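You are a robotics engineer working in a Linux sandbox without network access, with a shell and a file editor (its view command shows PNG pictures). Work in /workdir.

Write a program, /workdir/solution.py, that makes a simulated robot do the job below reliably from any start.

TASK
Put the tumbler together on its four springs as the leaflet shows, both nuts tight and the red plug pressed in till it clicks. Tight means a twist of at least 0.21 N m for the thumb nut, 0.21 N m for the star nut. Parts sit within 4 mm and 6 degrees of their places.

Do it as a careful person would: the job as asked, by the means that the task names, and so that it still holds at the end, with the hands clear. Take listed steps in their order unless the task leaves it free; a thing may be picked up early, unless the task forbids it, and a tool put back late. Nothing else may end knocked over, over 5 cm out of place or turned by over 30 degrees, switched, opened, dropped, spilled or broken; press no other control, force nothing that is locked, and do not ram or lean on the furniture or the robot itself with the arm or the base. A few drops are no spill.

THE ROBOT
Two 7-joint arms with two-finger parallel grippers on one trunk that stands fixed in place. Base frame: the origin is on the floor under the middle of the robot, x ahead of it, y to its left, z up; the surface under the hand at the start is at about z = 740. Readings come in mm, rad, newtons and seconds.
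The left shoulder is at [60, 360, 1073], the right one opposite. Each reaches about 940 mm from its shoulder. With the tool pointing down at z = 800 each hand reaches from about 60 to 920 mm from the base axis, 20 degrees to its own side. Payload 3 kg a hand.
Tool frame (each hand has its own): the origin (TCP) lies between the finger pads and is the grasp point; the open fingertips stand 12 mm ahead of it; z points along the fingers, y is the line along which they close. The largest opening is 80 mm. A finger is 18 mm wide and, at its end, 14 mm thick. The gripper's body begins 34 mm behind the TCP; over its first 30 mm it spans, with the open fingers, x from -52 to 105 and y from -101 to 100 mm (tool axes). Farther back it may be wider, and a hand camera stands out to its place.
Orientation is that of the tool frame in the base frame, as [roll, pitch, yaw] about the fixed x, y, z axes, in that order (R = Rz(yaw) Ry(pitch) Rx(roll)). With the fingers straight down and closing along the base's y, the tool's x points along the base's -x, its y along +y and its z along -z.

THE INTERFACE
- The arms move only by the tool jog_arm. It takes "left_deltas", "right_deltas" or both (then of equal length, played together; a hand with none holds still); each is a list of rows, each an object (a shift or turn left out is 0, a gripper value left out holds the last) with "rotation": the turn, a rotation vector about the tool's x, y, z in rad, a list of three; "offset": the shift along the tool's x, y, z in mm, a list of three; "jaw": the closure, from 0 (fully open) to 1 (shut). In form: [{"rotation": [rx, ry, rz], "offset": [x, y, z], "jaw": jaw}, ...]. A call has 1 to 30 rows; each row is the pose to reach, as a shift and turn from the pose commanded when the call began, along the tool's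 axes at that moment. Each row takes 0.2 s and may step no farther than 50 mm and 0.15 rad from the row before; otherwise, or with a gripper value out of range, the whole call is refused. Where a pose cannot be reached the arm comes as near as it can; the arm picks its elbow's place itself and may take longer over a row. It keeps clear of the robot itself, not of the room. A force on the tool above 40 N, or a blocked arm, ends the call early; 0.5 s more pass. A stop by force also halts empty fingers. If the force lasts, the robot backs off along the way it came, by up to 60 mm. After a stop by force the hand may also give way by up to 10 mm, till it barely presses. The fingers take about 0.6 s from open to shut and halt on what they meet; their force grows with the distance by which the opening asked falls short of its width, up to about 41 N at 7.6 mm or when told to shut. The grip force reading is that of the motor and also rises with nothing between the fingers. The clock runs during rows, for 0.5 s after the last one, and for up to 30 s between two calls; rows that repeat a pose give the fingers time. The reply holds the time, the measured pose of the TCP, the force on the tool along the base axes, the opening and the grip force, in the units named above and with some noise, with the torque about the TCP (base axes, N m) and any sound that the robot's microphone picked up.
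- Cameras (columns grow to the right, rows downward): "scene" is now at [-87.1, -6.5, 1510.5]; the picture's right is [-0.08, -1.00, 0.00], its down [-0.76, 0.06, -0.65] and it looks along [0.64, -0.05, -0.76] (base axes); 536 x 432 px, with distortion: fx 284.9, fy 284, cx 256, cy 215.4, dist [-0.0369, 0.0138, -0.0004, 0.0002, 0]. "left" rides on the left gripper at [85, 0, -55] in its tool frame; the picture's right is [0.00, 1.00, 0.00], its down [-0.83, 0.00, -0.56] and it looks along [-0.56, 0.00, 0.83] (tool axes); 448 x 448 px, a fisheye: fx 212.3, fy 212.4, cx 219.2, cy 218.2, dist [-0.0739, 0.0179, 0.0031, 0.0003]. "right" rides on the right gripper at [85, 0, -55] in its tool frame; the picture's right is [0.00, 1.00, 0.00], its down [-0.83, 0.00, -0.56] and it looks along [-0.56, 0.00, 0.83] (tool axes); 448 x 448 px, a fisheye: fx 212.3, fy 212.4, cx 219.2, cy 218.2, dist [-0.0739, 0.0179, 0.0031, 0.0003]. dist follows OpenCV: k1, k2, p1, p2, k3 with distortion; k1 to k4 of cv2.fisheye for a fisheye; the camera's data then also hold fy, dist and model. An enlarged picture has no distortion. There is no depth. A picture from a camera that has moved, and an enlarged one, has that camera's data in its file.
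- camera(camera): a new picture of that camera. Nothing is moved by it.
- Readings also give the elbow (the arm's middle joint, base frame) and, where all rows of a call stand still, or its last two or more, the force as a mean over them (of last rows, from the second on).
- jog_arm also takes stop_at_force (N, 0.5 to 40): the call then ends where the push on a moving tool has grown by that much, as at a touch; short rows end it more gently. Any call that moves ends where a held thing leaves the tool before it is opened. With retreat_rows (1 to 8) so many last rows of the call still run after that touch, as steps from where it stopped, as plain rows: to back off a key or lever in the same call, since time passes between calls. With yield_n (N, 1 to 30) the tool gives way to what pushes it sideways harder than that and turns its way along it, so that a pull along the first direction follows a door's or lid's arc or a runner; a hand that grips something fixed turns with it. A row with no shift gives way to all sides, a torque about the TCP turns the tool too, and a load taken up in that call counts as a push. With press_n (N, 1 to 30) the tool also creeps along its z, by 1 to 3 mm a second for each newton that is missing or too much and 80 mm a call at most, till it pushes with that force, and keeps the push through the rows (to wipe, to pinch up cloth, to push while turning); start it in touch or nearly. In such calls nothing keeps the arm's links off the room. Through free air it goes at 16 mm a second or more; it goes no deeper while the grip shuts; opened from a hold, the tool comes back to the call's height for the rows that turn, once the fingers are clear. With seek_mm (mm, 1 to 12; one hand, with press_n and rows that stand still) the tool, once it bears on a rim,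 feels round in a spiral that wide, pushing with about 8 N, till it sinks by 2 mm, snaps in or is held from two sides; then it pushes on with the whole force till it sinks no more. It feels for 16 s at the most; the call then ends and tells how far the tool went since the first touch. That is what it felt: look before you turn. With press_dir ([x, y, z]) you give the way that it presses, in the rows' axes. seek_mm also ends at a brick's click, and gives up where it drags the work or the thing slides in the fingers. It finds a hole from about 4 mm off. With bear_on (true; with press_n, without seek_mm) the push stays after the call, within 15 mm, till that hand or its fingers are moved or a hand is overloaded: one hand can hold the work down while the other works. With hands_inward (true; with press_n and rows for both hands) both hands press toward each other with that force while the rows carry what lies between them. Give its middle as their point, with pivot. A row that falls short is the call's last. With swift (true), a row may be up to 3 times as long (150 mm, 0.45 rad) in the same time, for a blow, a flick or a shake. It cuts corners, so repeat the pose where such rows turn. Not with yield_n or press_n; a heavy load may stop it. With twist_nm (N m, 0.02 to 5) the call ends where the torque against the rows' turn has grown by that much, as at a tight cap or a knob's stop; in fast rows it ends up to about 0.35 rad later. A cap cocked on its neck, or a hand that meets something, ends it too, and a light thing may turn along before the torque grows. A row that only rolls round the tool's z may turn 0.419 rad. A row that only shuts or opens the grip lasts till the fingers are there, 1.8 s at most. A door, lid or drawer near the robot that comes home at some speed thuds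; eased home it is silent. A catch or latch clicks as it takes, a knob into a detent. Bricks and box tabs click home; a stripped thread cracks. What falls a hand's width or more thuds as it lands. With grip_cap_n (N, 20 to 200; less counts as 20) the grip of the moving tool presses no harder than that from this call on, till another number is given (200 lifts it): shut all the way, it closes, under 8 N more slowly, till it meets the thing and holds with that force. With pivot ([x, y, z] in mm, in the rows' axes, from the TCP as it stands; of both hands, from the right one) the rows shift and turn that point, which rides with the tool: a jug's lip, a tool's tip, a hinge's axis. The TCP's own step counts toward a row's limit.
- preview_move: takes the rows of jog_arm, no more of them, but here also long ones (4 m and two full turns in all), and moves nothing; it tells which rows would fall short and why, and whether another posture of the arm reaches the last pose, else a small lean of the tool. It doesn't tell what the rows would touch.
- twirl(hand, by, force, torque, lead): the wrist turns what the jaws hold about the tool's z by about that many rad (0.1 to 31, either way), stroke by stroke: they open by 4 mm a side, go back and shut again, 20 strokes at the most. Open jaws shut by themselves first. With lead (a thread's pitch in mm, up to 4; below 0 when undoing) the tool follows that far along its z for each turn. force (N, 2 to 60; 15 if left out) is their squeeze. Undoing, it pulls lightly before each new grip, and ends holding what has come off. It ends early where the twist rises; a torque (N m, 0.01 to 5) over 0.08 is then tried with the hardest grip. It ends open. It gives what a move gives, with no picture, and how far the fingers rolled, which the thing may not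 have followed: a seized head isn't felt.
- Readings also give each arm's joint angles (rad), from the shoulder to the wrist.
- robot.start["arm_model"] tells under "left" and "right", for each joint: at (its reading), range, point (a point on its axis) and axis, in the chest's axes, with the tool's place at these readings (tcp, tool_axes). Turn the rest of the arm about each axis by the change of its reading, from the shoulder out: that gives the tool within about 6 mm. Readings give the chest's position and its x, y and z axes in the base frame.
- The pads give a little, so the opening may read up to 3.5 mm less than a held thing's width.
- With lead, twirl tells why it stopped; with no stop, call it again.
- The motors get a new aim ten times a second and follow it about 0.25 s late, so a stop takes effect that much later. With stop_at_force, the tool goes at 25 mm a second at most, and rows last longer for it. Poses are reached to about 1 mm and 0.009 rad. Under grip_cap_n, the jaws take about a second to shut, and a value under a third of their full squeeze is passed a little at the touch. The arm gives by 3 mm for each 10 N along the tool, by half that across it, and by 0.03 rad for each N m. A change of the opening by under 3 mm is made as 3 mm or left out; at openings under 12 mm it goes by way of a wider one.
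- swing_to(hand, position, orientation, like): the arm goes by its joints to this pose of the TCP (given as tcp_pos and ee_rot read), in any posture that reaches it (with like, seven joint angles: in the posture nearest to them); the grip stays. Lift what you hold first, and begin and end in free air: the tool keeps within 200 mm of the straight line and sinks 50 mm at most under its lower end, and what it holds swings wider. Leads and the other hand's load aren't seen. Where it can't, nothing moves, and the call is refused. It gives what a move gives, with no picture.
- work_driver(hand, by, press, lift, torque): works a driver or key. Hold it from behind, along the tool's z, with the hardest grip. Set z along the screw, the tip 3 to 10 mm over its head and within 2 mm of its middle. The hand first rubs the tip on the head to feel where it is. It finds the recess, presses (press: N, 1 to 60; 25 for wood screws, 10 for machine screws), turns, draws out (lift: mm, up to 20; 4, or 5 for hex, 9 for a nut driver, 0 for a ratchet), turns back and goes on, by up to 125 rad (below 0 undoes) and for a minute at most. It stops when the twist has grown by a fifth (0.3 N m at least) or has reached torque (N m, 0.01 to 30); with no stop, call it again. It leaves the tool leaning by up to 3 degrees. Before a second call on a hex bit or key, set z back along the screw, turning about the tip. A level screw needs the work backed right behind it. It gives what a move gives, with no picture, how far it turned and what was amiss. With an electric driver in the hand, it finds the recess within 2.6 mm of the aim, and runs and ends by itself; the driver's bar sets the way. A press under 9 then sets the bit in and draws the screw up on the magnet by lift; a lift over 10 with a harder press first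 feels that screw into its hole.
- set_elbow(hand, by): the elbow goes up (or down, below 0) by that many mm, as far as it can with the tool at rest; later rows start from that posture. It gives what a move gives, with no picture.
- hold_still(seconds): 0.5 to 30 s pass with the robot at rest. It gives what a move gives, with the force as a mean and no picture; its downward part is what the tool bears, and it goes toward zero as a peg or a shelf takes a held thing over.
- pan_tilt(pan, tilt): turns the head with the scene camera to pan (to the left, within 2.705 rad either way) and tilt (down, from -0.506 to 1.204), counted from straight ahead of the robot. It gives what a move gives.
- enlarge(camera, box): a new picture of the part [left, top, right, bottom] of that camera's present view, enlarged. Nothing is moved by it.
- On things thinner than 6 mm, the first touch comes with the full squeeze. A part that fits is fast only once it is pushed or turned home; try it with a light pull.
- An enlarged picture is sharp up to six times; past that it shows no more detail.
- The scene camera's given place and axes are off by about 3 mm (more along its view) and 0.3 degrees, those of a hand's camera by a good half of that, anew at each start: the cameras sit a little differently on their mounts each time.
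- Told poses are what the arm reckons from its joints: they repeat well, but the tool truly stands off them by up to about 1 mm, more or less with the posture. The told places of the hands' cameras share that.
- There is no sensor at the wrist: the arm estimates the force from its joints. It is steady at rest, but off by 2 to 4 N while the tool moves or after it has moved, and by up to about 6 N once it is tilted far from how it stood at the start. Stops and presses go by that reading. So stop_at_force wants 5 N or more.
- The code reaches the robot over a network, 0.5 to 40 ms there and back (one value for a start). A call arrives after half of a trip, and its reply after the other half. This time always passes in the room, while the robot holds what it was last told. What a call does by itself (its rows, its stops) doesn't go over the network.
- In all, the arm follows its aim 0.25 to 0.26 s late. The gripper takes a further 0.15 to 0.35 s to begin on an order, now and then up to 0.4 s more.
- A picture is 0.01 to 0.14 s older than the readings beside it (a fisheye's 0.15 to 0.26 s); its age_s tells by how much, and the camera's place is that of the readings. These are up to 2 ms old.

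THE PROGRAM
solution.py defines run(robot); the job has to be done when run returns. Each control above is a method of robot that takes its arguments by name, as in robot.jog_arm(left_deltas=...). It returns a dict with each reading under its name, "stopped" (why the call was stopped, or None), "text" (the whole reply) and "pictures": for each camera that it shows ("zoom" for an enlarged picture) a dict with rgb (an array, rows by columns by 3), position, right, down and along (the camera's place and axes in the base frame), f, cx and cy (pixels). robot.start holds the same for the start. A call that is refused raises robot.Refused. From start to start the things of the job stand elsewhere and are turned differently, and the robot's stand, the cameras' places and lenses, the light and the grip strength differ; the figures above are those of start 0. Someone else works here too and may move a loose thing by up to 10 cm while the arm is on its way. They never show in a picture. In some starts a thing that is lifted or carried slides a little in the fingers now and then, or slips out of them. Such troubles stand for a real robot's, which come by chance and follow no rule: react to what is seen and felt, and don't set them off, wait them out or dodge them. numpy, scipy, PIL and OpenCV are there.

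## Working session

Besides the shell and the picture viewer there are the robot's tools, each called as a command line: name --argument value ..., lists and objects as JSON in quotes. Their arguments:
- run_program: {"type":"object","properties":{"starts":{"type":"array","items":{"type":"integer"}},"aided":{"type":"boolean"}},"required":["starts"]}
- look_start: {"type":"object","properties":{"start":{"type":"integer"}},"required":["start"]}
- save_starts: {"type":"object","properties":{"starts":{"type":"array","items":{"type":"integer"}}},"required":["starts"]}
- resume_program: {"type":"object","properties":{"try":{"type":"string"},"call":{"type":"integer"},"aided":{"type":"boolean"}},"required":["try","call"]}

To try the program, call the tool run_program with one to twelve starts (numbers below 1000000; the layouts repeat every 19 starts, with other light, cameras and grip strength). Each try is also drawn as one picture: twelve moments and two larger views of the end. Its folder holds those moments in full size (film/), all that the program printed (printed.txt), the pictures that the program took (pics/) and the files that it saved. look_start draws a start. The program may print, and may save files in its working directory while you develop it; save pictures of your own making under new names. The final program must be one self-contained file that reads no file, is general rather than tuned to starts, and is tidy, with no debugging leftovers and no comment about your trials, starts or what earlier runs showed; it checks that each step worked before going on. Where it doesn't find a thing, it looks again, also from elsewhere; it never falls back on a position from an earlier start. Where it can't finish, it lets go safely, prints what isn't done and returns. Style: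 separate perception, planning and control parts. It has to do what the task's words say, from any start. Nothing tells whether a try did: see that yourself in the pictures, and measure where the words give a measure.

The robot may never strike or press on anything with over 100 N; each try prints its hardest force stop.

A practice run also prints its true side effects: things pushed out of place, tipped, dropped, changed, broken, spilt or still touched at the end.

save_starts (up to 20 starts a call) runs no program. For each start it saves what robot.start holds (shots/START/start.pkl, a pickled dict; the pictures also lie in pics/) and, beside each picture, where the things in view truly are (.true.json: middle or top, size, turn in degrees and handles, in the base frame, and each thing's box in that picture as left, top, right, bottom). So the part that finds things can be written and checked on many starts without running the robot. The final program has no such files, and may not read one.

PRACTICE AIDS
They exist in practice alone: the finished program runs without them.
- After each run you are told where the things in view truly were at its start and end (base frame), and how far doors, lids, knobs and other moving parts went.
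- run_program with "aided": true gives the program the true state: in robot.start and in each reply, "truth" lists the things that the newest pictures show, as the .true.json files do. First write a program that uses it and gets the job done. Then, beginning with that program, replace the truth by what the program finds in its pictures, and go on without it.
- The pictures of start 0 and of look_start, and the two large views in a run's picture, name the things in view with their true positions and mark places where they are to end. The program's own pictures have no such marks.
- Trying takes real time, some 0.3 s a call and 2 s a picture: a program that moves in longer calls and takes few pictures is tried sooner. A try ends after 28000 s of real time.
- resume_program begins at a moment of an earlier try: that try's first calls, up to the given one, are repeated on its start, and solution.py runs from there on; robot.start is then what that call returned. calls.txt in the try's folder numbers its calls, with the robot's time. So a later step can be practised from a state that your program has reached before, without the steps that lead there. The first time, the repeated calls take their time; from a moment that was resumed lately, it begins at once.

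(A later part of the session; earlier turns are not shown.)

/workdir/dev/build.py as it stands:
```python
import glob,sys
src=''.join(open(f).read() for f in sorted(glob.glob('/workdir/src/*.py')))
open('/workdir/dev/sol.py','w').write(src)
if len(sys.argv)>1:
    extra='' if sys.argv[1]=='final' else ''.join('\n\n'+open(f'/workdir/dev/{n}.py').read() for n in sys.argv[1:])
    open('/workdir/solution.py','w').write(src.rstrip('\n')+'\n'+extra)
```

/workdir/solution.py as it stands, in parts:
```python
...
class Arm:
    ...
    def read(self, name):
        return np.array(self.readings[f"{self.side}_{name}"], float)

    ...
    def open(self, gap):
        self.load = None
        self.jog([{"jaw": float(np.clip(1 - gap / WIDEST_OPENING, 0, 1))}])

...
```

```bash
cd /workdir; cat src/e_job.py
```

```text
# ---------------------------------------------------------------------------------------------
# The job
# ---------------------------------------------------------------------------------------------

NOMINAL_TABLE = 740.0
PLAIN = 0.33             # the least score of a part that is really there
EASY = 6.5               # the highest cost of a grasp that leaves room to spare
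SURVEY_SHIFTS = ((0, 0), (0, 0), (0, 0), (-50, 90), (0, 0), (-50, -90), (0, 0), (-30, 0))    # one for each attempt
SEARCH = [np.zeros(2)] + [1.7 * heading(k * np.pi / 3) for k in (0, 3, 1, 4, 2, 5)]
NUT_TURNS = 6.0
WRENCH_HEIGHT = {THUMB_NUT: 21.7, STAR_NUT: 22.0}    # of the TCP above the nut's seat, clear of the rod's tip
TIGHT = 0.33             # N m; a little more, and the plate starts to lift out of the springs


class Job:
    def __init__(self, robot):
        self.arms = {side: Arm(robot, side) for side in SIDES}
        self.world = World(NOMINAL_TABLE)
        self.survey_views = None

    def run(self):
        self.retry("find the base", self.measure_base, look_first=True)
        for step in STEPS:
            self.retry(f"fit the {step.part.name}", self.fit_next)

    def retry(self, aim, action, look_first=False):
        for attempt, shift in enumerate(SURVEY_SHIFTS):
            try:
                if attempt or look_first:
                    self.empty_hands()
                    self.survey(shift)
                return action()
            except Mishap as mishap:
                print(f"While trying to {aim}: {mishap}.")
                self.world.hints.upset |= {mishap.upset} & STANCES.keys()
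        raise Failure(f"could not {aim}")

    # Sharing the room between the arms

    def park(self, arm):
        spot = pose_at(560, 560 * SIDES[arm.side], self.world.table + 360)
        if apart(arm.aim, spot) > 1:
            arm.travel(self.world.relief(), spot + pose_at(yaw=np.clip(arm.aim[5], -1.2, 1.2)))

    def other(self, arm):
        return next(other for other in self.arms.values() if other is not arm)

    def send(self, arm, goal):
        self.park(self.other(arm))
        arm.travel(self.world.relief(), goal)

    def nearest_arm(self, pose):
        return self.arms[min(SIDES, key=lambda side: stretch(side, pose_at(*pose[:3])))]

    def fitters(self):
        """The sides whose arms reach the top of the tumbler."""
        return [side for side in SIDES if stretch(side, pose_at(*self.world.base[:2], self.world.table + 270)) < 700]

    def empty_hands(self):
        for arm in self.arms.values():
            if arm.load is not None:
                self.put_aside(arm)

    # Looking

    def survey(self, shift=(0, 0)):
        """Maps the table from four places and finds the parts that are still loose."""
        world, views = self.world, []
        for arm in self.arms.values():
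            arm.move(at_height(arm.aim, max(arm.aim[2], world.table + 330)))
            arm.open(WIDEST_OPENING)
        for side, arm in self.arms.items():
            for x, yaw in ((480, 0), (730, -SIDES[side] * np.pi)):
                self.send(arm, pose_at(x + shift[0], 190 * SIDES[side] - 40 + shift[1], world.table + 330, yaw=yaw))
                views.append(arm.look_round())
            arm.table_tint = table_tint(views[-2], world.table)
        tints = [table_tint(view, world.table) for view in views]
        self.survey_views = views, tints
        heights = carve(views, tints, world.table)
        cover = world.cover()
        wanted = [(cover.part, world.table + cover.pose[2])] + [(step.part, world.table) for step in STEPS[world.done:]]
        tumbler, *loose = identify(views, tints, heights, wanted, world.hints)
        if world.base is None:
            if tumbler is None:
                raise Mishap("the base is not to be seen")
            world.base = tumbler.pose
        elif tumbler is not None and apart(tumbler.pose, world.base) > 15:
            world.base[:2] = tumbler.pose[:2]
        world.loose = [thing for thing in loose if thing is not None]
        for thing in [Thing(BASE, world.base), *world.loose]:
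            erase(heights, thing)
        world.clutter = heights
        self.refine_base()

    def refine_base(self):
        """Corrects the base's pose by a close look at the widest part on top."""
        world = self.world
        cover = world.on_base(world.cover())
        view = self.look_down_on(self.nearest_arm(cover.pose), raised(cover.pose, cover.part.bulk[0][1] + 12), 90)
        pose, score = locate([view], cover.part, cover.pose, 18)
        if score < PLAIN and not world.done:
            world.base = None
            raise Mishap("the base is not where it was seen")
        if score >= PLAIN and apart(pose, world.base) > 1:
            world.base[:2] = pose[:2]
            world.base[5] = pose[5] if cover.part is BASE else world.base[5]

    def look_down_on(self, arm, centre, radius):
        """A view from straight above, in which a round part shows without bias."""
        self.send(arm, plan_view(self.world.relief(), arm.side, arm.aim, centre, max(115, 1.9 * radius), arm.hull,
                                 arm.mount))
        return arm.look_at(centre, radius)

    def measure_base(self):
        """Finds the table's height by touch, calibrates both cameras on the pegs and reads the label."""
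        world = self.world
        arm, top = self.nearest_arm(world.base), world.table + BASE.height
        arm.squeeze(20)
        self.send(arm, pose_at(*world.base[:2], top + 45, yaw=arm.aim[5]))
        touch = arm.lower(top, step=1.5) - 12
        arm.go(at_height(arm.aim, top + 45))
        if abs(touch - top) > 10:
            raise Mishap("the base is not under the hand")
        world.table = world.base[2] = touch - BASE.height
        world.base = self.calibrate(arm)
        self.calibrate(self.other(arm))
        self.survey()
        world.base[5] = filler_side(*self.survey_views, world.base)
        world.hints.fixtures = world.clutter > 0

    def calibrate(self, arm):
        """Finds where the arm's camera truly sits. Gives the base's pose as it sees it."""
        world, views = self.world, []
        arm.open(WIDEST_OPENING)
        wrist_angles = np.linspace(WRIST_RANGE[0] + 0.45, WRIST_RANGE[1] - 0.45, 4)
        for height, angles in ((205, wrist_angles[::-1]), (115, wrist_angles)):
            for angle in angles:
                pose = pose_at(*world.base[:2], world.table + height, yaw=yaw_with(arm.side, world.base, angle))
                pose[:2] -= max(0, stretch(arm.side, pose) - 690) * heading(bearing(arm.side, pose))
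                self.send(arm, pose)
                views.append(arm.look_at(raised(world.base, PEG_TOP), 62))
        solved = calibrate(views, world.base)
        if solved is None:
            world.base = None
            raise Mishap(f"the {arm.side} camera does not see the pegs")
        arm.mount, base = solved
        return base

    # Picking up and putting aside

    def best_grasp(self, sides, thing, upright=False, stage=0, without=()):
        return plan_grasp(self.world.relief((thing, *without), stage), thing, UPRIGHT if upright else ways_for(thing.part),
                          {side: self.arms[side].aim[5] for side in sides},
                          self.world.base if thing.part is LID and upright else None)

    def clear_the_way(self):
        """Moves those loose parts that the next step would put out of the hands' reach."""
        for thing in list(self.world.loose):
            def cost(stage):
                return self.best_grasp(SIDES, thing, stage=stage).cost

            turn, done = TURN_OF[thing.part.kind], self.world.done
            if done < turn and cost(turn) > EASY and min(cost(turn), cost(done + 1)) > cost(done) + 1:
                self.inspect(thing)
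                self.shift(thing)

    def shift(self, thing):
        """Takes a part in whatever way there is room for, rights it if it can, and puts it on a free spot."""
        arm = self.arms[self.best_grasp(SIDES, thing).side or self.make_room(thing)]
        self.pick(arm, thing)
        if thing.part.aslant:
            arm.load = stood_up(arm.load, arm.taken_at)
        elif thing.part.tilt and np.abs(arm.taken_at[3:5]).max() < 0.2:
            arm = self.hand_over(arm)
        return self.put_aside(arm)

    def make_room(self, thing):
        """Moves the loose parts that keep the hands from this one. Gives the side that can then take it."""
        near = sorted(self.world.loose, key=lambda other: apart(other.pose, thing.pose) - other.part.radius)
        near = [other for other in near if other is not thing][:4]
        for group in (*itertools.combinations(near, 1), *itertools.combinations(near, 2)):
            if self.best_grasp(SIDES, thing, without=group).side and all(self.best_grasp(SIDES, other).side
                                                                         for other in group):
                for other in group:
                    self.inspect(other)
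                    self.shift(other)
                break
        side = self.best_grasp(SIDES, thing).side
        if side is None:
            raise Mishap(f"no hand can get at the {thing.part.name}")
        return side

    def hand_over(self, giver):
        """Turns a part over: the other hand takes it from the opposite side, its jaws across the giver's."""
        world, taker, sign, part = self.world, self.other(giver), SIDES[giver.side], giver.load.part.kind
        take = pose_at(520, 0, world.table + 360, pitch=np.radians(-75), yaw=sign * np.pi / 2)
        load = Thing(part, pose_at(z=-part.grip_z))
        crossed = pose_at(*place(take, [0, 0, giver.load.part.height - part.grip_z]), roll=-sign * np.radians(105))
        give = compose(crossed, invert(pose_at(*giver.load.pose[:5])))
        taker.open(opening_for(part))
        self.send(giver, give)
        taker.travel(world.relief(), compose(take, pose_at(z=HOVER)))
        taker.go(compose(take, pose_at(z=25)))
        try:
            if not taker.move(take, 4, stop_at_force=10):
                taker.squeeze(part.squeeze)
            if not taker.holds(part):
                taker.open(opening_for(part))
                raise Mishap(f"the other hand cannot take the {part.name} over", part)
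            giver.open(opening_for(part))
            taker.load, taker.taken_at = load, None
        finally:
            for arm, pose in ((giver, give), (taker, take)):
                arm.go(compose(pose, pose_at(z=HOVER)))
        return taker

    def fetch(self, part):
        """Takes the part upright with an arm that can fit it, and gives that arm."""
        things = [thing for thing in self.world.loose if thing.part.kind is part]
        if not things:
            raise Mishap(f"the {part.name} is not to be seen", part)
        thing = min(things, key=lambda thing: self.best_grasp(SIDES, thing).cost)
        for _ in range(5):
            self.inspect(thing)
            grasp = self.best_grasp(self.fitters(), thing, upright=True)
            if thing.part is part and grasp.cost < EASY:
                self.pick(self.arms[grasp.side], thing, upright=True)
                return self.arms[grasp.side]
            thing = self.shift(thing)
        raise Mishap(f"the {part.name} cannot be taken upright", part)

    def inspect(self, thing, arm=None):
        """Measures a loose part's pose, unless that hand has just done so. An upset part is seen from the sides too."""
        world, part = self.world, thing.part.kind
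        arm = arm or self.arms[self.best_grasp(SIDES, thing).side or self.nearest_arm(thing.pose).side]
        if arm.inspected == (thing, arm.aim.tobytes()):
            return
        centre, radius = raised(thing.pose, thing.part.bulk[0][1]), part.radius + (30 if part in world.hints.upset else 20)
        views, model, pose = [self.look_down_on(arm, centre, radius)], part, thing.pose
        if part in world.hints.upset:
            for side_view in plan_side_views(world.relief(), arm.side, arm.aim, centre, arm.hull):
                self.send(arm, side_view)
                views.append(arm.look_at(centre, radius))
            model, pose, score = judge_stance(views, part, pose)
        if not model.tilt:
            model, (pose, score) = part, locate(views[:1], part, pose, 12)
        if score < (PLAIN - 0.05 if model.tilt else PLAIN) or tint_error(views[0], model, pose, arm.table_tint) > 2:
            world.hints.doubted.append(thing)
            raise Mishap(f"the {part.name} is not where it was seen", part)
        pose[5] = nearest_angle(pose[5], 0.0)
        thing.part, thing.pose, arm.inspected = model, pose, (thing, arm.aim.tobytes())

    def pick(self, arm, thing, upright=False):
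        self.inspect(thing, arm)
        part, grasp = thing.part, self.best_grasp([arm.side], thing, upright)
        if grasp.side is None or upright and part.tilt:
            raise Mishap(f"the {arm.side} hand cannot get at the {part.name}")
        arm.open(grasp.opening)
        self.send(arm, raised(grasp.pose, HOVER))
        view = arm.look_at(raised(thing.pose, part.bulk[0][1]), part.radius + 18)
        again, score = fit([view], part.edges, thing.pose, pose_at(10, 10), coarse=0.8 + part.radius / 80)
        if score < PLAIN - 0.1 or apart(again, thing.pose) > 5 + 2 * part.aslant:
            self.world.hints.doubted.append(thing)
            raise Mishap(f"the {part.name} has been moved", part.kind)
        if arm.lower(grasp.pose[2] + 14, step=5, force=8) < grasp.pose[2] + 17:
            arm.settle(raised(grasp.pose, 4))
            arm.lower(grasp.pose[2], force=8)
        part, blocked = grasp.thing.part, arm.pose[2] > grasp.pose[2] + 2.5
        if not blocked:
            arm.squeeze(part.squeeze)
        if blocked or not arm.holds(part):
            arm.open(grasp.opening)
            arm.go(raised(grasp.pose, HOVER))
            raise Mishap(f"the fingers missed the {part.name}", part.kind)
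        self.world.loose.remove(thing)
        arm.load, arm.taken_at = Thing(part, compose(invert(arm.pose), grasp.thing.pose)), arm.aim
        arm.load.pose[1] = part.grip_aside * np.sign(arm.load.pose[1]) + part.grip_z * -np.sin(arm.pose[3])
        arm.go(raised(arm.aim, 25))

    def put_aside(self, arm):
        """Puts the load on a free spot or, if there is none, back where it was."""
        load = arm.load
        goal = plan_parking(self.world, arm.side, arm.aim, load, self.fitters())
        goal = arm.taken_at if goal is None else goal
        if goal is None:
            raise Failure(f"there is no free spot for the {load.part.name}")
        self.send(arm, raised(goal, 25))
        arm.lower(goal[2] - 1)
        thing = Thing(load.part, pose_at(*place(arm.pose, load.pose[:3])[:2], self.world.table,
                                         yaw=arm.pose[5] + load.pose[5]))
        self.let_go(arm)
        self.world.loose.append(thing)
        return thing

    def let_go(self, arm):
        arm.open(max(arm.gap + 12, 24))
        arm.go(raised(arm.aim, HOVER))

    # Fitting

    def fit_next(self):
        world = self.world
        part = STEPS[world.done].part
        ways_to_fit = {SPRING: self.fit_spring, PLATE: self.fit_plate, THUMB_NUT: self.fit_nut,
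                       STAR_NUT: self.fit_nut, PLUG: self.fit_plug}
        self.clear_the_way()
        arm = self.fetch(part)
        seat = ways_to_fit.get(part, self.fit_on_rod)(arm, world.on_base(STEPS[world.done]).pose)
        self.confirm(arm, Thing(part, seat))
        world.done += 1

    def confirm(self, arm, thing):
        """Checks by a slanting view, in which a wrong height shows too, that the part sits in its place."""
        part = thing.part
        view = arm.look_at(raised(thing.pose, part.bulk[0][1]), part.radius + 15)
        pose, score = locate([view], part, thing.pose, 6)
        if score < PLAIN - 0.1 or apart(pose, thing.pose) > 4:
            raise Mishap(f"the {part.name} does not sit in its place")

    def aim_at(self, arm, edges, pose, z, name):
        """The true pose of a peg, rod or hole whose rim is z above the given pose."""
        view = self.look_down_on(arm, raised(pose, z), 20)
        pose, score = fit([view], edges, pose, pose_at(6, 6), coarse=0.5)
        if score < PLAIN:
            raise Mishap(f"the {name} is not where it was")
        return pose

    def insert(self, arm, seat, meets, ends, play, across=None):
        """Lowers the load over its seat, from where its foot meets the rim to where it ends.

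        A load that has slid in the fingers touches early, by less than play.
        """
        hand = plan_mounting(arm.side, arm.aim, arm.load, seat, across)
        above_foot = hand[2] - seat[2]
        for shift in SEARCH:
            self.send(arm, at_height(hand + pose_at(*shift), meets + above_foot + 30))
            arm.settle(at_height(hand + pose_at(*shift), meets + above_foot + 7))
            if arm.lower(ends + above_foot - 1) < ends + above_foot + play:
                return
            arm.go(at_height(arm.aim, meets + above_foot + 30))
        raise Mishap(f"the {arm.load.part.name} does not go on")

    def fit_spring(self, arm, seat):
        peg = self.aim_at(arm, PEG.edges, at_height(seat, self.world.table), PEG_TOP, "peg")
        seat = at_height(peg, seat[2])
        self.insert(arm, seat, peg[2] + PEG_TOP, seat[2], play=6.5)
        self.let_go(arm)
        return seat

    def fit_plate(self, arm, seat):
        world = self.world
        self.find_plate_pegs(arm)
        view = self.look_down_on(arm, world.base + pose_at(*-40 * heading(arm.aim[5]), BASE.height), 110)
        base, score = fit([view], BASE.edges[:1], world.base, pose_at(6, 6))
        if score < PLAIN - 0.1 or apart(base, world.base) > 4.5:
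            raise Mishap("the base is not where it was")
        self.insert(arm, seat, world.table + BASE.height + SPRING.height, seat[2], play=6)
        self.let_go(arm)
        return seat

    def find_plate_pegs(self, arm):
        """The pegs are under the plate, so the other hand looks at it from below."""
        world, watcher, sign = self.world, self.other(arm), SIDES[arm.side]
        shown = pose_at(540, 60 * sign, world.table + 340, yaw=-sign * np.pi / 2)
        self.send(arm, shown)
        watcher.open(WIDEST_OPENING)
        spot = pose_at(540, -74 * sign, world.table + 190, pitch=np.radians(-50), yaw=sign * np.pi / 2)
        watcher.travel(world.relief(), raised(spot, world.relief().lift_needed(watcher.side, spot[None], watcher.hull)[0]))
        turns = []
        for turn in (0.0, 0.35, 0.7):
            arm.go(shown + pose_at(yaw=sign * turn))
            plate = compose(arm.pose, arm.load.pose)
            view = watcher.look_at(plate, 70)
            plate = fit([view], PLATE_UNDERSIDE[:1], plate, pose_at(4, 4, 4))[0]
            plate = fit([view], PLATE_UNDERSIDE[1:], plate, pose_at(yaw=np.pi / 4))[0]
            turns.append(nearest_angle(plate[5] - arm.pose[5], turns[0] if turns else 0.0, np.pi / 2))
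        arm.go(shown)
        watcher.go(watcher.aim - pose_at(y=60 * sign))
        self.park(watcher)
        if np.median(np.abs(turns - np.median(turns))) > 0.025:
            raise Mishap("the plate's pegs cannot be made out")
        arm.load.pose[5] = np.median(turns)

    def over_rod(self, arm, seat):
        """Finds the rod. Gives the seat right under its tip, and the tip's height."""
        plate = self.world.on_base(STEPS[TURN_OF[PLATE]]).pose
        plate = self.aim_at(arm, ROD_EDGES, plate, ROD_TOP, "rod")
        return at_height(plate, seat[2]), plate[2] + ROD_TOP

    def fit_on_rod(self, arm, seat):
        """Lowers the part as far as the palm clears the rod; it slides the rest of the way."""
        seat, tip = self.over_rod(arm, seat)
        self.insert(arm, seat, tip, max(seat[2], tip - 31.5 + arm.load.pose[2]), play=6)
        self.let_go(arm)
        return seat

    def fit_nut(self, arm, seat):
        seat, tip = self.over_rod(arm, seat)
        nut = arm.load.part
        self.insert(arm, seat, tip, seat[2] + 4, play=min(10, tip - seat[2] - 5.3))
        arm.open(nut.grip_width + 10)
        arm.go(at_height(arm.aim, seat[2] + WRENCH_HEIGHT[nut]))
        turned = 0.0
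        while turned < 2 * np.pi * (NUT_TURNS + 4):
            rolled, resisted = arm.twirl(np.clip(2 * np.pi * (NUT_TURNS + 0.3) - turned, 4, 20), 0.25)
            turned += max(rolled, 1.0)
            if (resisted or turned > 2 * np.pi * NUT_TURNS) and self.tighten(arm, nut, seat):
                arm.go(raised(arm.aim, HOVER))
                return seat
        arm.go(raised(arm.aim, HOVER))
        raise Failure(f"the {nut.name} does not get tight")

    def tighten(self, arm, nut, seat):
        """Turns in small steps with the hardest grip, and tells whether the twist reached TIGHT.

        Each move leaves another error in the twist's reading, so readings are averaged.
        """
        def nudge():
            arm.follow([arm.aim - pose_at(yaw=0.02)] * 2)
            return arm.read("torque")[2], arm.read("force")[2]

        arm.open(nut.grip_width + 14)
        arm.go(pose_at(*seat[:2], seat[2] + WRENCH_HEIGHT[nut], yaw=arm.aim[5] if wrist_allows(
            arm.side, arm.aim - pose_at(yaw=1.2)) else arm.aim[5] + 1.3))
        idle = np.mean([nudge() for _ in range(8)], 0)
        arm.squeeze(200)
        felt, tight = [], False
        while not tight and len(felt) < 45:
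            felt.append(nudge() - idle)
            twist, lift = np.mean(felt[-10:], 0)[0], np.mean(felt[-4:], 0)[1]
            tight = len(felt) >= 12 and (twist > TIGHT or twist > 0.75 * TIGHT and lift > 2.5)
        arm.follow([arm.aim + pose_at(yaw=0.04)] * 2)
        arm.open(nut.grip_width + 14)
        return tight

    def fit_plug(self, arm, seat):
        lid = self.world.on_base(STEPS[TURN_OF[LID]]).pose
        hole = self.aim_at(arm, FILLER_EDGES, at_height(seat, lid[2]), 9.5, "filler hole")
        seat = at_height(hole, seat[2])
        self.insert(arm, seat, seat[2] + 6, seat[2] + 1, play=4.2, across=lid[5])
        touch, idle = arm.aim, arm.read("force")[2]
        clicked = "snap" in str(arm.readings.get("heard"))
        while not clicked and arm.read("force")[2] - idle < 32 and touch[2] - arm.aim[2] < 16:
            stopped = arm.follow([raised(arm.aim, -1.2)] * 2)
            clicked = any(sound in str(arm.readings.get("heard")) for sound in ("snap", "click"))
            if stopped:
                break
        arm.move(at_height(touch, arm.pose[2]), step=4)
        if not clicked:
            arm.go(raised(touch, 40))
            raise Mishap("the plug does not click")
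        self.let_go(arm)
        return seat

    def finish(self):
        """Puts down what the hands still hold and takes them clear."""
        try:
            self.empty_hands()
            for arm in self.arms.values():
                self.park(arm)
        except (Failure, Mishap) as trouble:
            print(f"The hands could not be cleared: {trouble}.")


def run(robot):
    job = Job(robot)
    try:
        job.run()
    except (Failure, robot.Refused) as trouble:
        print(f"Stopped: {trouble}. Not fitted: {', '.join(step.part.name for step in STEPS[job.world.done:])}.")
    else:
        print("The tumbler is put together.")
    job.finish()
```

```bash
cd /workdir; cat dev/debug.py; cat dev/p4.py; ls runs | tail -20
```

```text
# ======================= development only =======================
import pickle, sys, time, traceback
np.set_printoptions(precision=2, suppress=True, linewidth=220)
STOP_AFTER = 99
NAMES = {'tumbler base': 'base', 'coil spring': 'spring', 'shaker plate': 'plate', 'tumbler bowl': 'bowl', 'tumbler lid': 'lid', 'filler plug': 'plug'}
class Dbg:
    n = 0; truth = []; recs = []; log = None; t0 = time.time(); tiles = []; job = None; last = None; surveys = []; stances = []
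def L(*a):
    print(f'#{Dbg.n}', *a, file=Dbg.log, flush=True)
def caller(skip=('fit', 'locate', 'fit_', 'call', 'jog', 'follow', 'move', 'go', 'travel', 'rest', 'w', '<listcomp>', 'locate_')):
    f = sys._getframe(2); out = []
    while f and len(out) < 3:
        if f.f_code.co_name not in skip: out.append(f.f_code.co_name)
        f = f.f_back
    return out
class Proxy:
    def __init__(s, robot): s.robot = robot; s.start = robot.start; s.Refused = robot.Refused
    def __getattr__(s, name):
        def call(**k):
            r = getattr(s.robot, name)(**k); Dbg.n += 1
            if 'truth' in r and name in ('camera', 'enlarge'):
                Dbg.truth = [dict(t, name=NAMES.get(t['name'], t['name'])) for t in r['truth'] if 'centre' in t]
            if name in ('jog_arm', 'twirl', 'swing_to', 'set_elbow'):
                h = k.get('hand') or ('left' if 'left_deltas' in k else 'right'); Dbg.last = r
                keys = ('clock', 'left_', 'right_', 'chest', 'head', 'left joints', 'right joints', 'stops so far')
                ex = ' | '.join(l for l in r['text'].split('\n') if l and not l.startswith(keys)).replace("the force on the tool changed by as much as was asked; the commanded pose now lies on the row's line, as far along as the tool got", "TOUCH")
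                L('  .', '<'.join(caller()), h[0], f"t={r['clock']:.0f}", r[h + '_tcp_pos'], np.array(r[h + '_ee_rot']), 'q', np.array(r[h + '_joint angles'])[[0, 1, 2, 6]], 'F', r[h + '_force'], 'Tz', r[h + '_torque'][2], 'gap', r[h + '_finger_gap'], ex)
                if 'left the tool' in ex: L('SLIP', '<'.join(caller()), r[h + '_tcp_pos'])
                if 'out of reach' in ex or 'short' in ex: L('SHORT', ex[:200])
            return r
        return call
def ename(edges):
    for k, v in globals().items():
        if isinstance(v, Part) and any(e in v.edges for e in edges): return k
        if k == 'STANCES':
            for L_ in v.values():
                for m in L_:
                    if edges is m.edges: return f'{m.name[:5]}@{np.degrees(m.tilt):.0f}'
        if k.endswith(('_EDGES', '_UNDERSIDE')) and any(e in v for e in edges): return k
def overlay(view, edges, pose, text, size=300):
    im = view.picture['rgb']; k = size / im.shape[0]
    im = cv2.resize(im, None, fx=k, fy=k, interpolation=cv2.INTER_AREA).copy()
    for u in (view.project(trace(edges, pose, view.origin)[0]) + .5) * k - .5:
        if abs(u).max() < 1e4: cv2.circle(im, (int(u[0] * 8), int(u[1] * 8)), 5, (0, 255, 0), -1, cv2.LINE_AA, 3)
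    cv2.putText(im, text, (2, 12), 0, .42, (255, 255, 0), 1, cv2.LINE_AA)
    return im[:size, :size]
_fit = fit
def fit(views, edges, guess, span, *a, **k):
    pose, score = _fit(views, edges, guess, span, *a, **k)
    v = views[0]; c = caller()
    if v.picture.get('model') != 'fisheye' and c[0] != 'calibrate' and 'candidate' not in c:
        n = ename(edges); part = globals().get(n); tr = ''
        if isinstance(part, Part):
            w = pose if v.hand.any() else compose(next(a for a in Dbg.job.arms.values() if a.load).pose, pose)
            T = [t for t in Dbg.truth if t['name'] == part.name]
            if T:
                t = min(T, key=lambda t: apart(t['centre'], w)); mid = place(w, [0, 0, part.height / 2])
                tr = f"err {mid - t['centre']} yaw {np.degrees(w[5]):.0f}/{t['yaw']:.0f} tilt {t['tilt']}"
                if not v.hand.any(): tr += f" inhand {place(invert(next(a for a in Dbg.job.arms.values() if a.load).pose), t['centre'])}"
        L('FIT', n, '<'.join(c), pose, 'd', pose - guess, f's={score:.2f}', tr)
        Dbg.recs.append(dict(n=Dbg.n, name=n, by=c, pic=v.picture, hand=v.hand, mount=(v.mount.origin, v.mount.axes), guess=np.array(guess), span=span, pose=pose.copy(), score=score, truth=Dbg.truth, held=[(a.pose, a.load.pose.copy(), a.gap) for a in Dbg.job.arms.values() if a.load]))
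        tile = overlay(v, edges, pose, f'{Dbg.n} {n} {c[0]} {score:.2f}')
        if Dbg.tiles and Dbg.tiles[-1][0] == Dbg.n: Dbg.tiles.pop()
        Dbg.tiles.append((Dbg.n, tile))
    return pose, score
_tint = tint_error
def tint_error(view, part, pose, tint):
    e = _tint(view, part, pose, tint)
    if caller()[0] == 'inspect': L('TINT', part.name, f'{e:.2f}')
    return e
_judge = judge_stance
def judge_stance(views, part, guess):
    m, pose, score = _judge(views, part, guess)
    T = [t for t in Dbg.truth if t['name'] == part.name]; t = min(T, key=lambda t: apart(t['centre'], pose)) if T else {}
    L('STANCE', part.name, f'{np.degrees(m.tilt):.0f}', pose, f's={score:.2f}', 'true', t.get('tilt'), t.get('centre'))
    Dbg.stances.append(dict(truth=t, name=part.name, guess=guess, views=[(x.picture, x.hand, x.mount.origin, x.mount.axes) for x in views]))
    for v in views: Dbg.tiles.append((-1, overlay(v, m.edges, pose, f'{Dbg.n} {part.name[:5]}@{np.degrees(m.tilt):.0f} {score:.2f}')))
    return m, pose, score
def wrap(cls, name, after=None):
    f = getattr(cls, name)
    def w(self, *a, **k):
        L('>>', name, *[x.name if isinstance(x, Part) else x.side if isinstance(x, Arm) else (x.part.name, x.pose) if isinstance(x, Thing) else '' for x in a], f'real {time.time() - Dbg.t0:.0f}')
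        try: r = f(self, *a, **k)
        except Mishap as m: L('MISHAP', name, m); raise
        if after: after(self, r, *a)
        return r
    setattr(cls, name, w)
def after_survey(job, r, *a):
    w = job.world; L('base', w.base, ' '.join(f'{t.part.name[:5]}({t.pose[0]:.0f},{t.pose[1]:.0f})' for t in w.loose))
    Dbg.surveys.append(dict(views=[(v.picture, v.hand, v.mount.origin, v.mount.axes) for v in job.survey_views[0]], table=w.table, base=w.base.copy(), clutter=w.clutter, loose=[(t.part.name, t.pose.copy()) for t in w.loose], n=Dbg.n))
class Enough(Exception): pass
def after_fit(job, r):
    L('STATE', ' '.join(f"{t['name']}:{t['centre']}/{t['yaw']:.0f}/{t['tilt']}" for t in Dbg.truth if t['centre'][2] > 775 and apart(t['centre'], job.world.base) < 70))
    if job.world.done >= STOP_AFTER: raise Enough
wrap(Job, 'survey', after_survey); wrap(Job, 'fit_next', after_fit)
wrap(Job, 'calibrate', lambda job, r, arm: L('mount', arm.mount.origin, 'base', job.world.base, 'table', job.world.table))
for _n in ('pick', 'put_aside', 'insert', 'tighten', 'shift', 'hand_over', 'make_room'): wrap(Job, _n)
def after_base(job, r):
    L('BASE', job.world.base, np.degrees(job.world.base[5]), [(t['centre'], t['yaw']) for t in Dbg.truth if t['name'] == 'base'])
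    if STOP_AFTER == 0: raise Enough
wrap(Job, 'measure_base', after_base)
_init = Job.__init__
def _i(self, robot): _init(self, robot); Dbg.job = self
Job.__init__ = _i
_run = run
def run(robot):
    Dbg.log = open('log.txt', 'w'); Dbg.t0 = time.time()
    try: _run(Proxy(robot))
    except Enough: print('enough')
    except Exception: L(traceback.format_exc()); print(traceback.format_exc()[-700:])
    print(f'calls {Dbg.n} real {time.time() - Dbg.t0:.0f} fitted {Dbg.job.world.done}')
    dump()
def dump():
    pickle.dump(dict(recs=Dbg.recs, surveys=Dbg.surveys, stances=Dbg.stances), open('dbg.pkl', 'wb'))
    T = [t for _, t in Dbg.tiles]
    for i in range(0, len(T), 24):
        t = T[i:i + 24]; t += [np.zeros_like(t[0])] * (-len(t) % 6)
        cv2.imwrite(f'fits{i // 24}.jpg', np.vstack([np.hstack(t[j:j + 6]) for j in range(0, len(t), 6)])[..., ::-1], [1, 92])
COUNT = 3
def run(robot):
    Dbg.log = open('log.txt', 'w'); Dbg.t0 = time.time()
    rng = np.random.default_rng(int(robot.start['left_tcp_pos'][0] * 10))
    robot = Proxy(robot); job = Job(robot)
    try:
        job.retry("find the base", job.measure_base, look_first=True)
        w = job.world; kinds = list(STANCES); kinds = [kinds[k] for k in rng.permutation(6)][:COUNT]
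        if SPRING not in kinds: kinds[-1] = SPRING
        for part in kinds:
            state = {}
            def drop():
                thing = min([t for t in w.loose if t.part is part], key=lambda t: job.best_grasp(SIDES, t).cost)
                arm = job.arms[job.best_grasp(SIDES, thing).side]; job.pick(arm, thing); load = arm.load
                goal = plan_parking(w, arm.side, arm.aim, load, job.fitters()); job.send(arm, raised(goal, rng.uniform(90, 160)))
                p = arm.aim.copy(); p[4] = rng.uniform(0.9, 1.4); arm.move(p)
                state['at'] = place(arm.pose, load.pose[:3]); arm.open(arm.gap + 20); robot.hold_still(seconds=3.0)
                arm.go(pose_at(*arm.aim[:2], max(arm.aim[2], 1020), yaw=arm.aim[5])); arm.look_round()
                state['known'] = [t.pose for t in w.loose if t.part is part]
                T = [t for t in Dbg.truth if t['name'] == part.name and all(apart(t['centre'], k) > 8 for k in state['known'])]
                state['t'] = min(T, key=lambda t: apart(t['centre'], state['at'])) if T else None
            job.retry('drop', drop); t = state['t']
            if t is None: print(part.name, 'gone'); continue
            if t['tilt'] < 10: print(part.name, 'upright'); w.loose.append(Thing(part, pose_at(*t['centre'][:2], w.table))); continue
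            w.hints.upset.add(part); n0 = Dbg.n; seq = []
            def right():
                T = [x for x in w.loose if x.part.kind is part and all(apart(x.pose, k) > 8 for k in state['known'])]
                if not T: raise Mishap('not seen', part)
                thing = T[0]
                for _ in range(4):
                    job.inspect(thing); seq.append(round(np.degrees(thing.part.tilt)))
                    if thing.part is part: return
                    thing = job.shift(thing)
                raise Mishap('stays fallen')
            try: job.retry('right', right, look_first=True)
            finally: print(part.name, t['tilt'], t['centre'], seq, 'now', [x['tilt'] for x in Dbg.truth if x['name'] == part.name], 'calls', Dbg.n - n0)
    except Exception: print(traceback.format_exc()[-500:]); L(traceback.format_exc())
    print(f'calls {Dbg.n} real {time.time() - Dbg.t0:.0f}')
    dump()
029_start55
029_start56
029_start57
029_start58
030_start39
030_start42
030_start43
030_start44
030_start46
030_start48
030_start51
030_start53
030_start55
030_start58
031_start39
031_start42
031_start43
031_start44
031_start51
031_start53
```

```bash
cd /workdir; python dev/build.py debug; python -c "import ast;ast.parse(open('solution.py').read())"; cp -r src /tmp/src_032
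```

```text
(no output)
```

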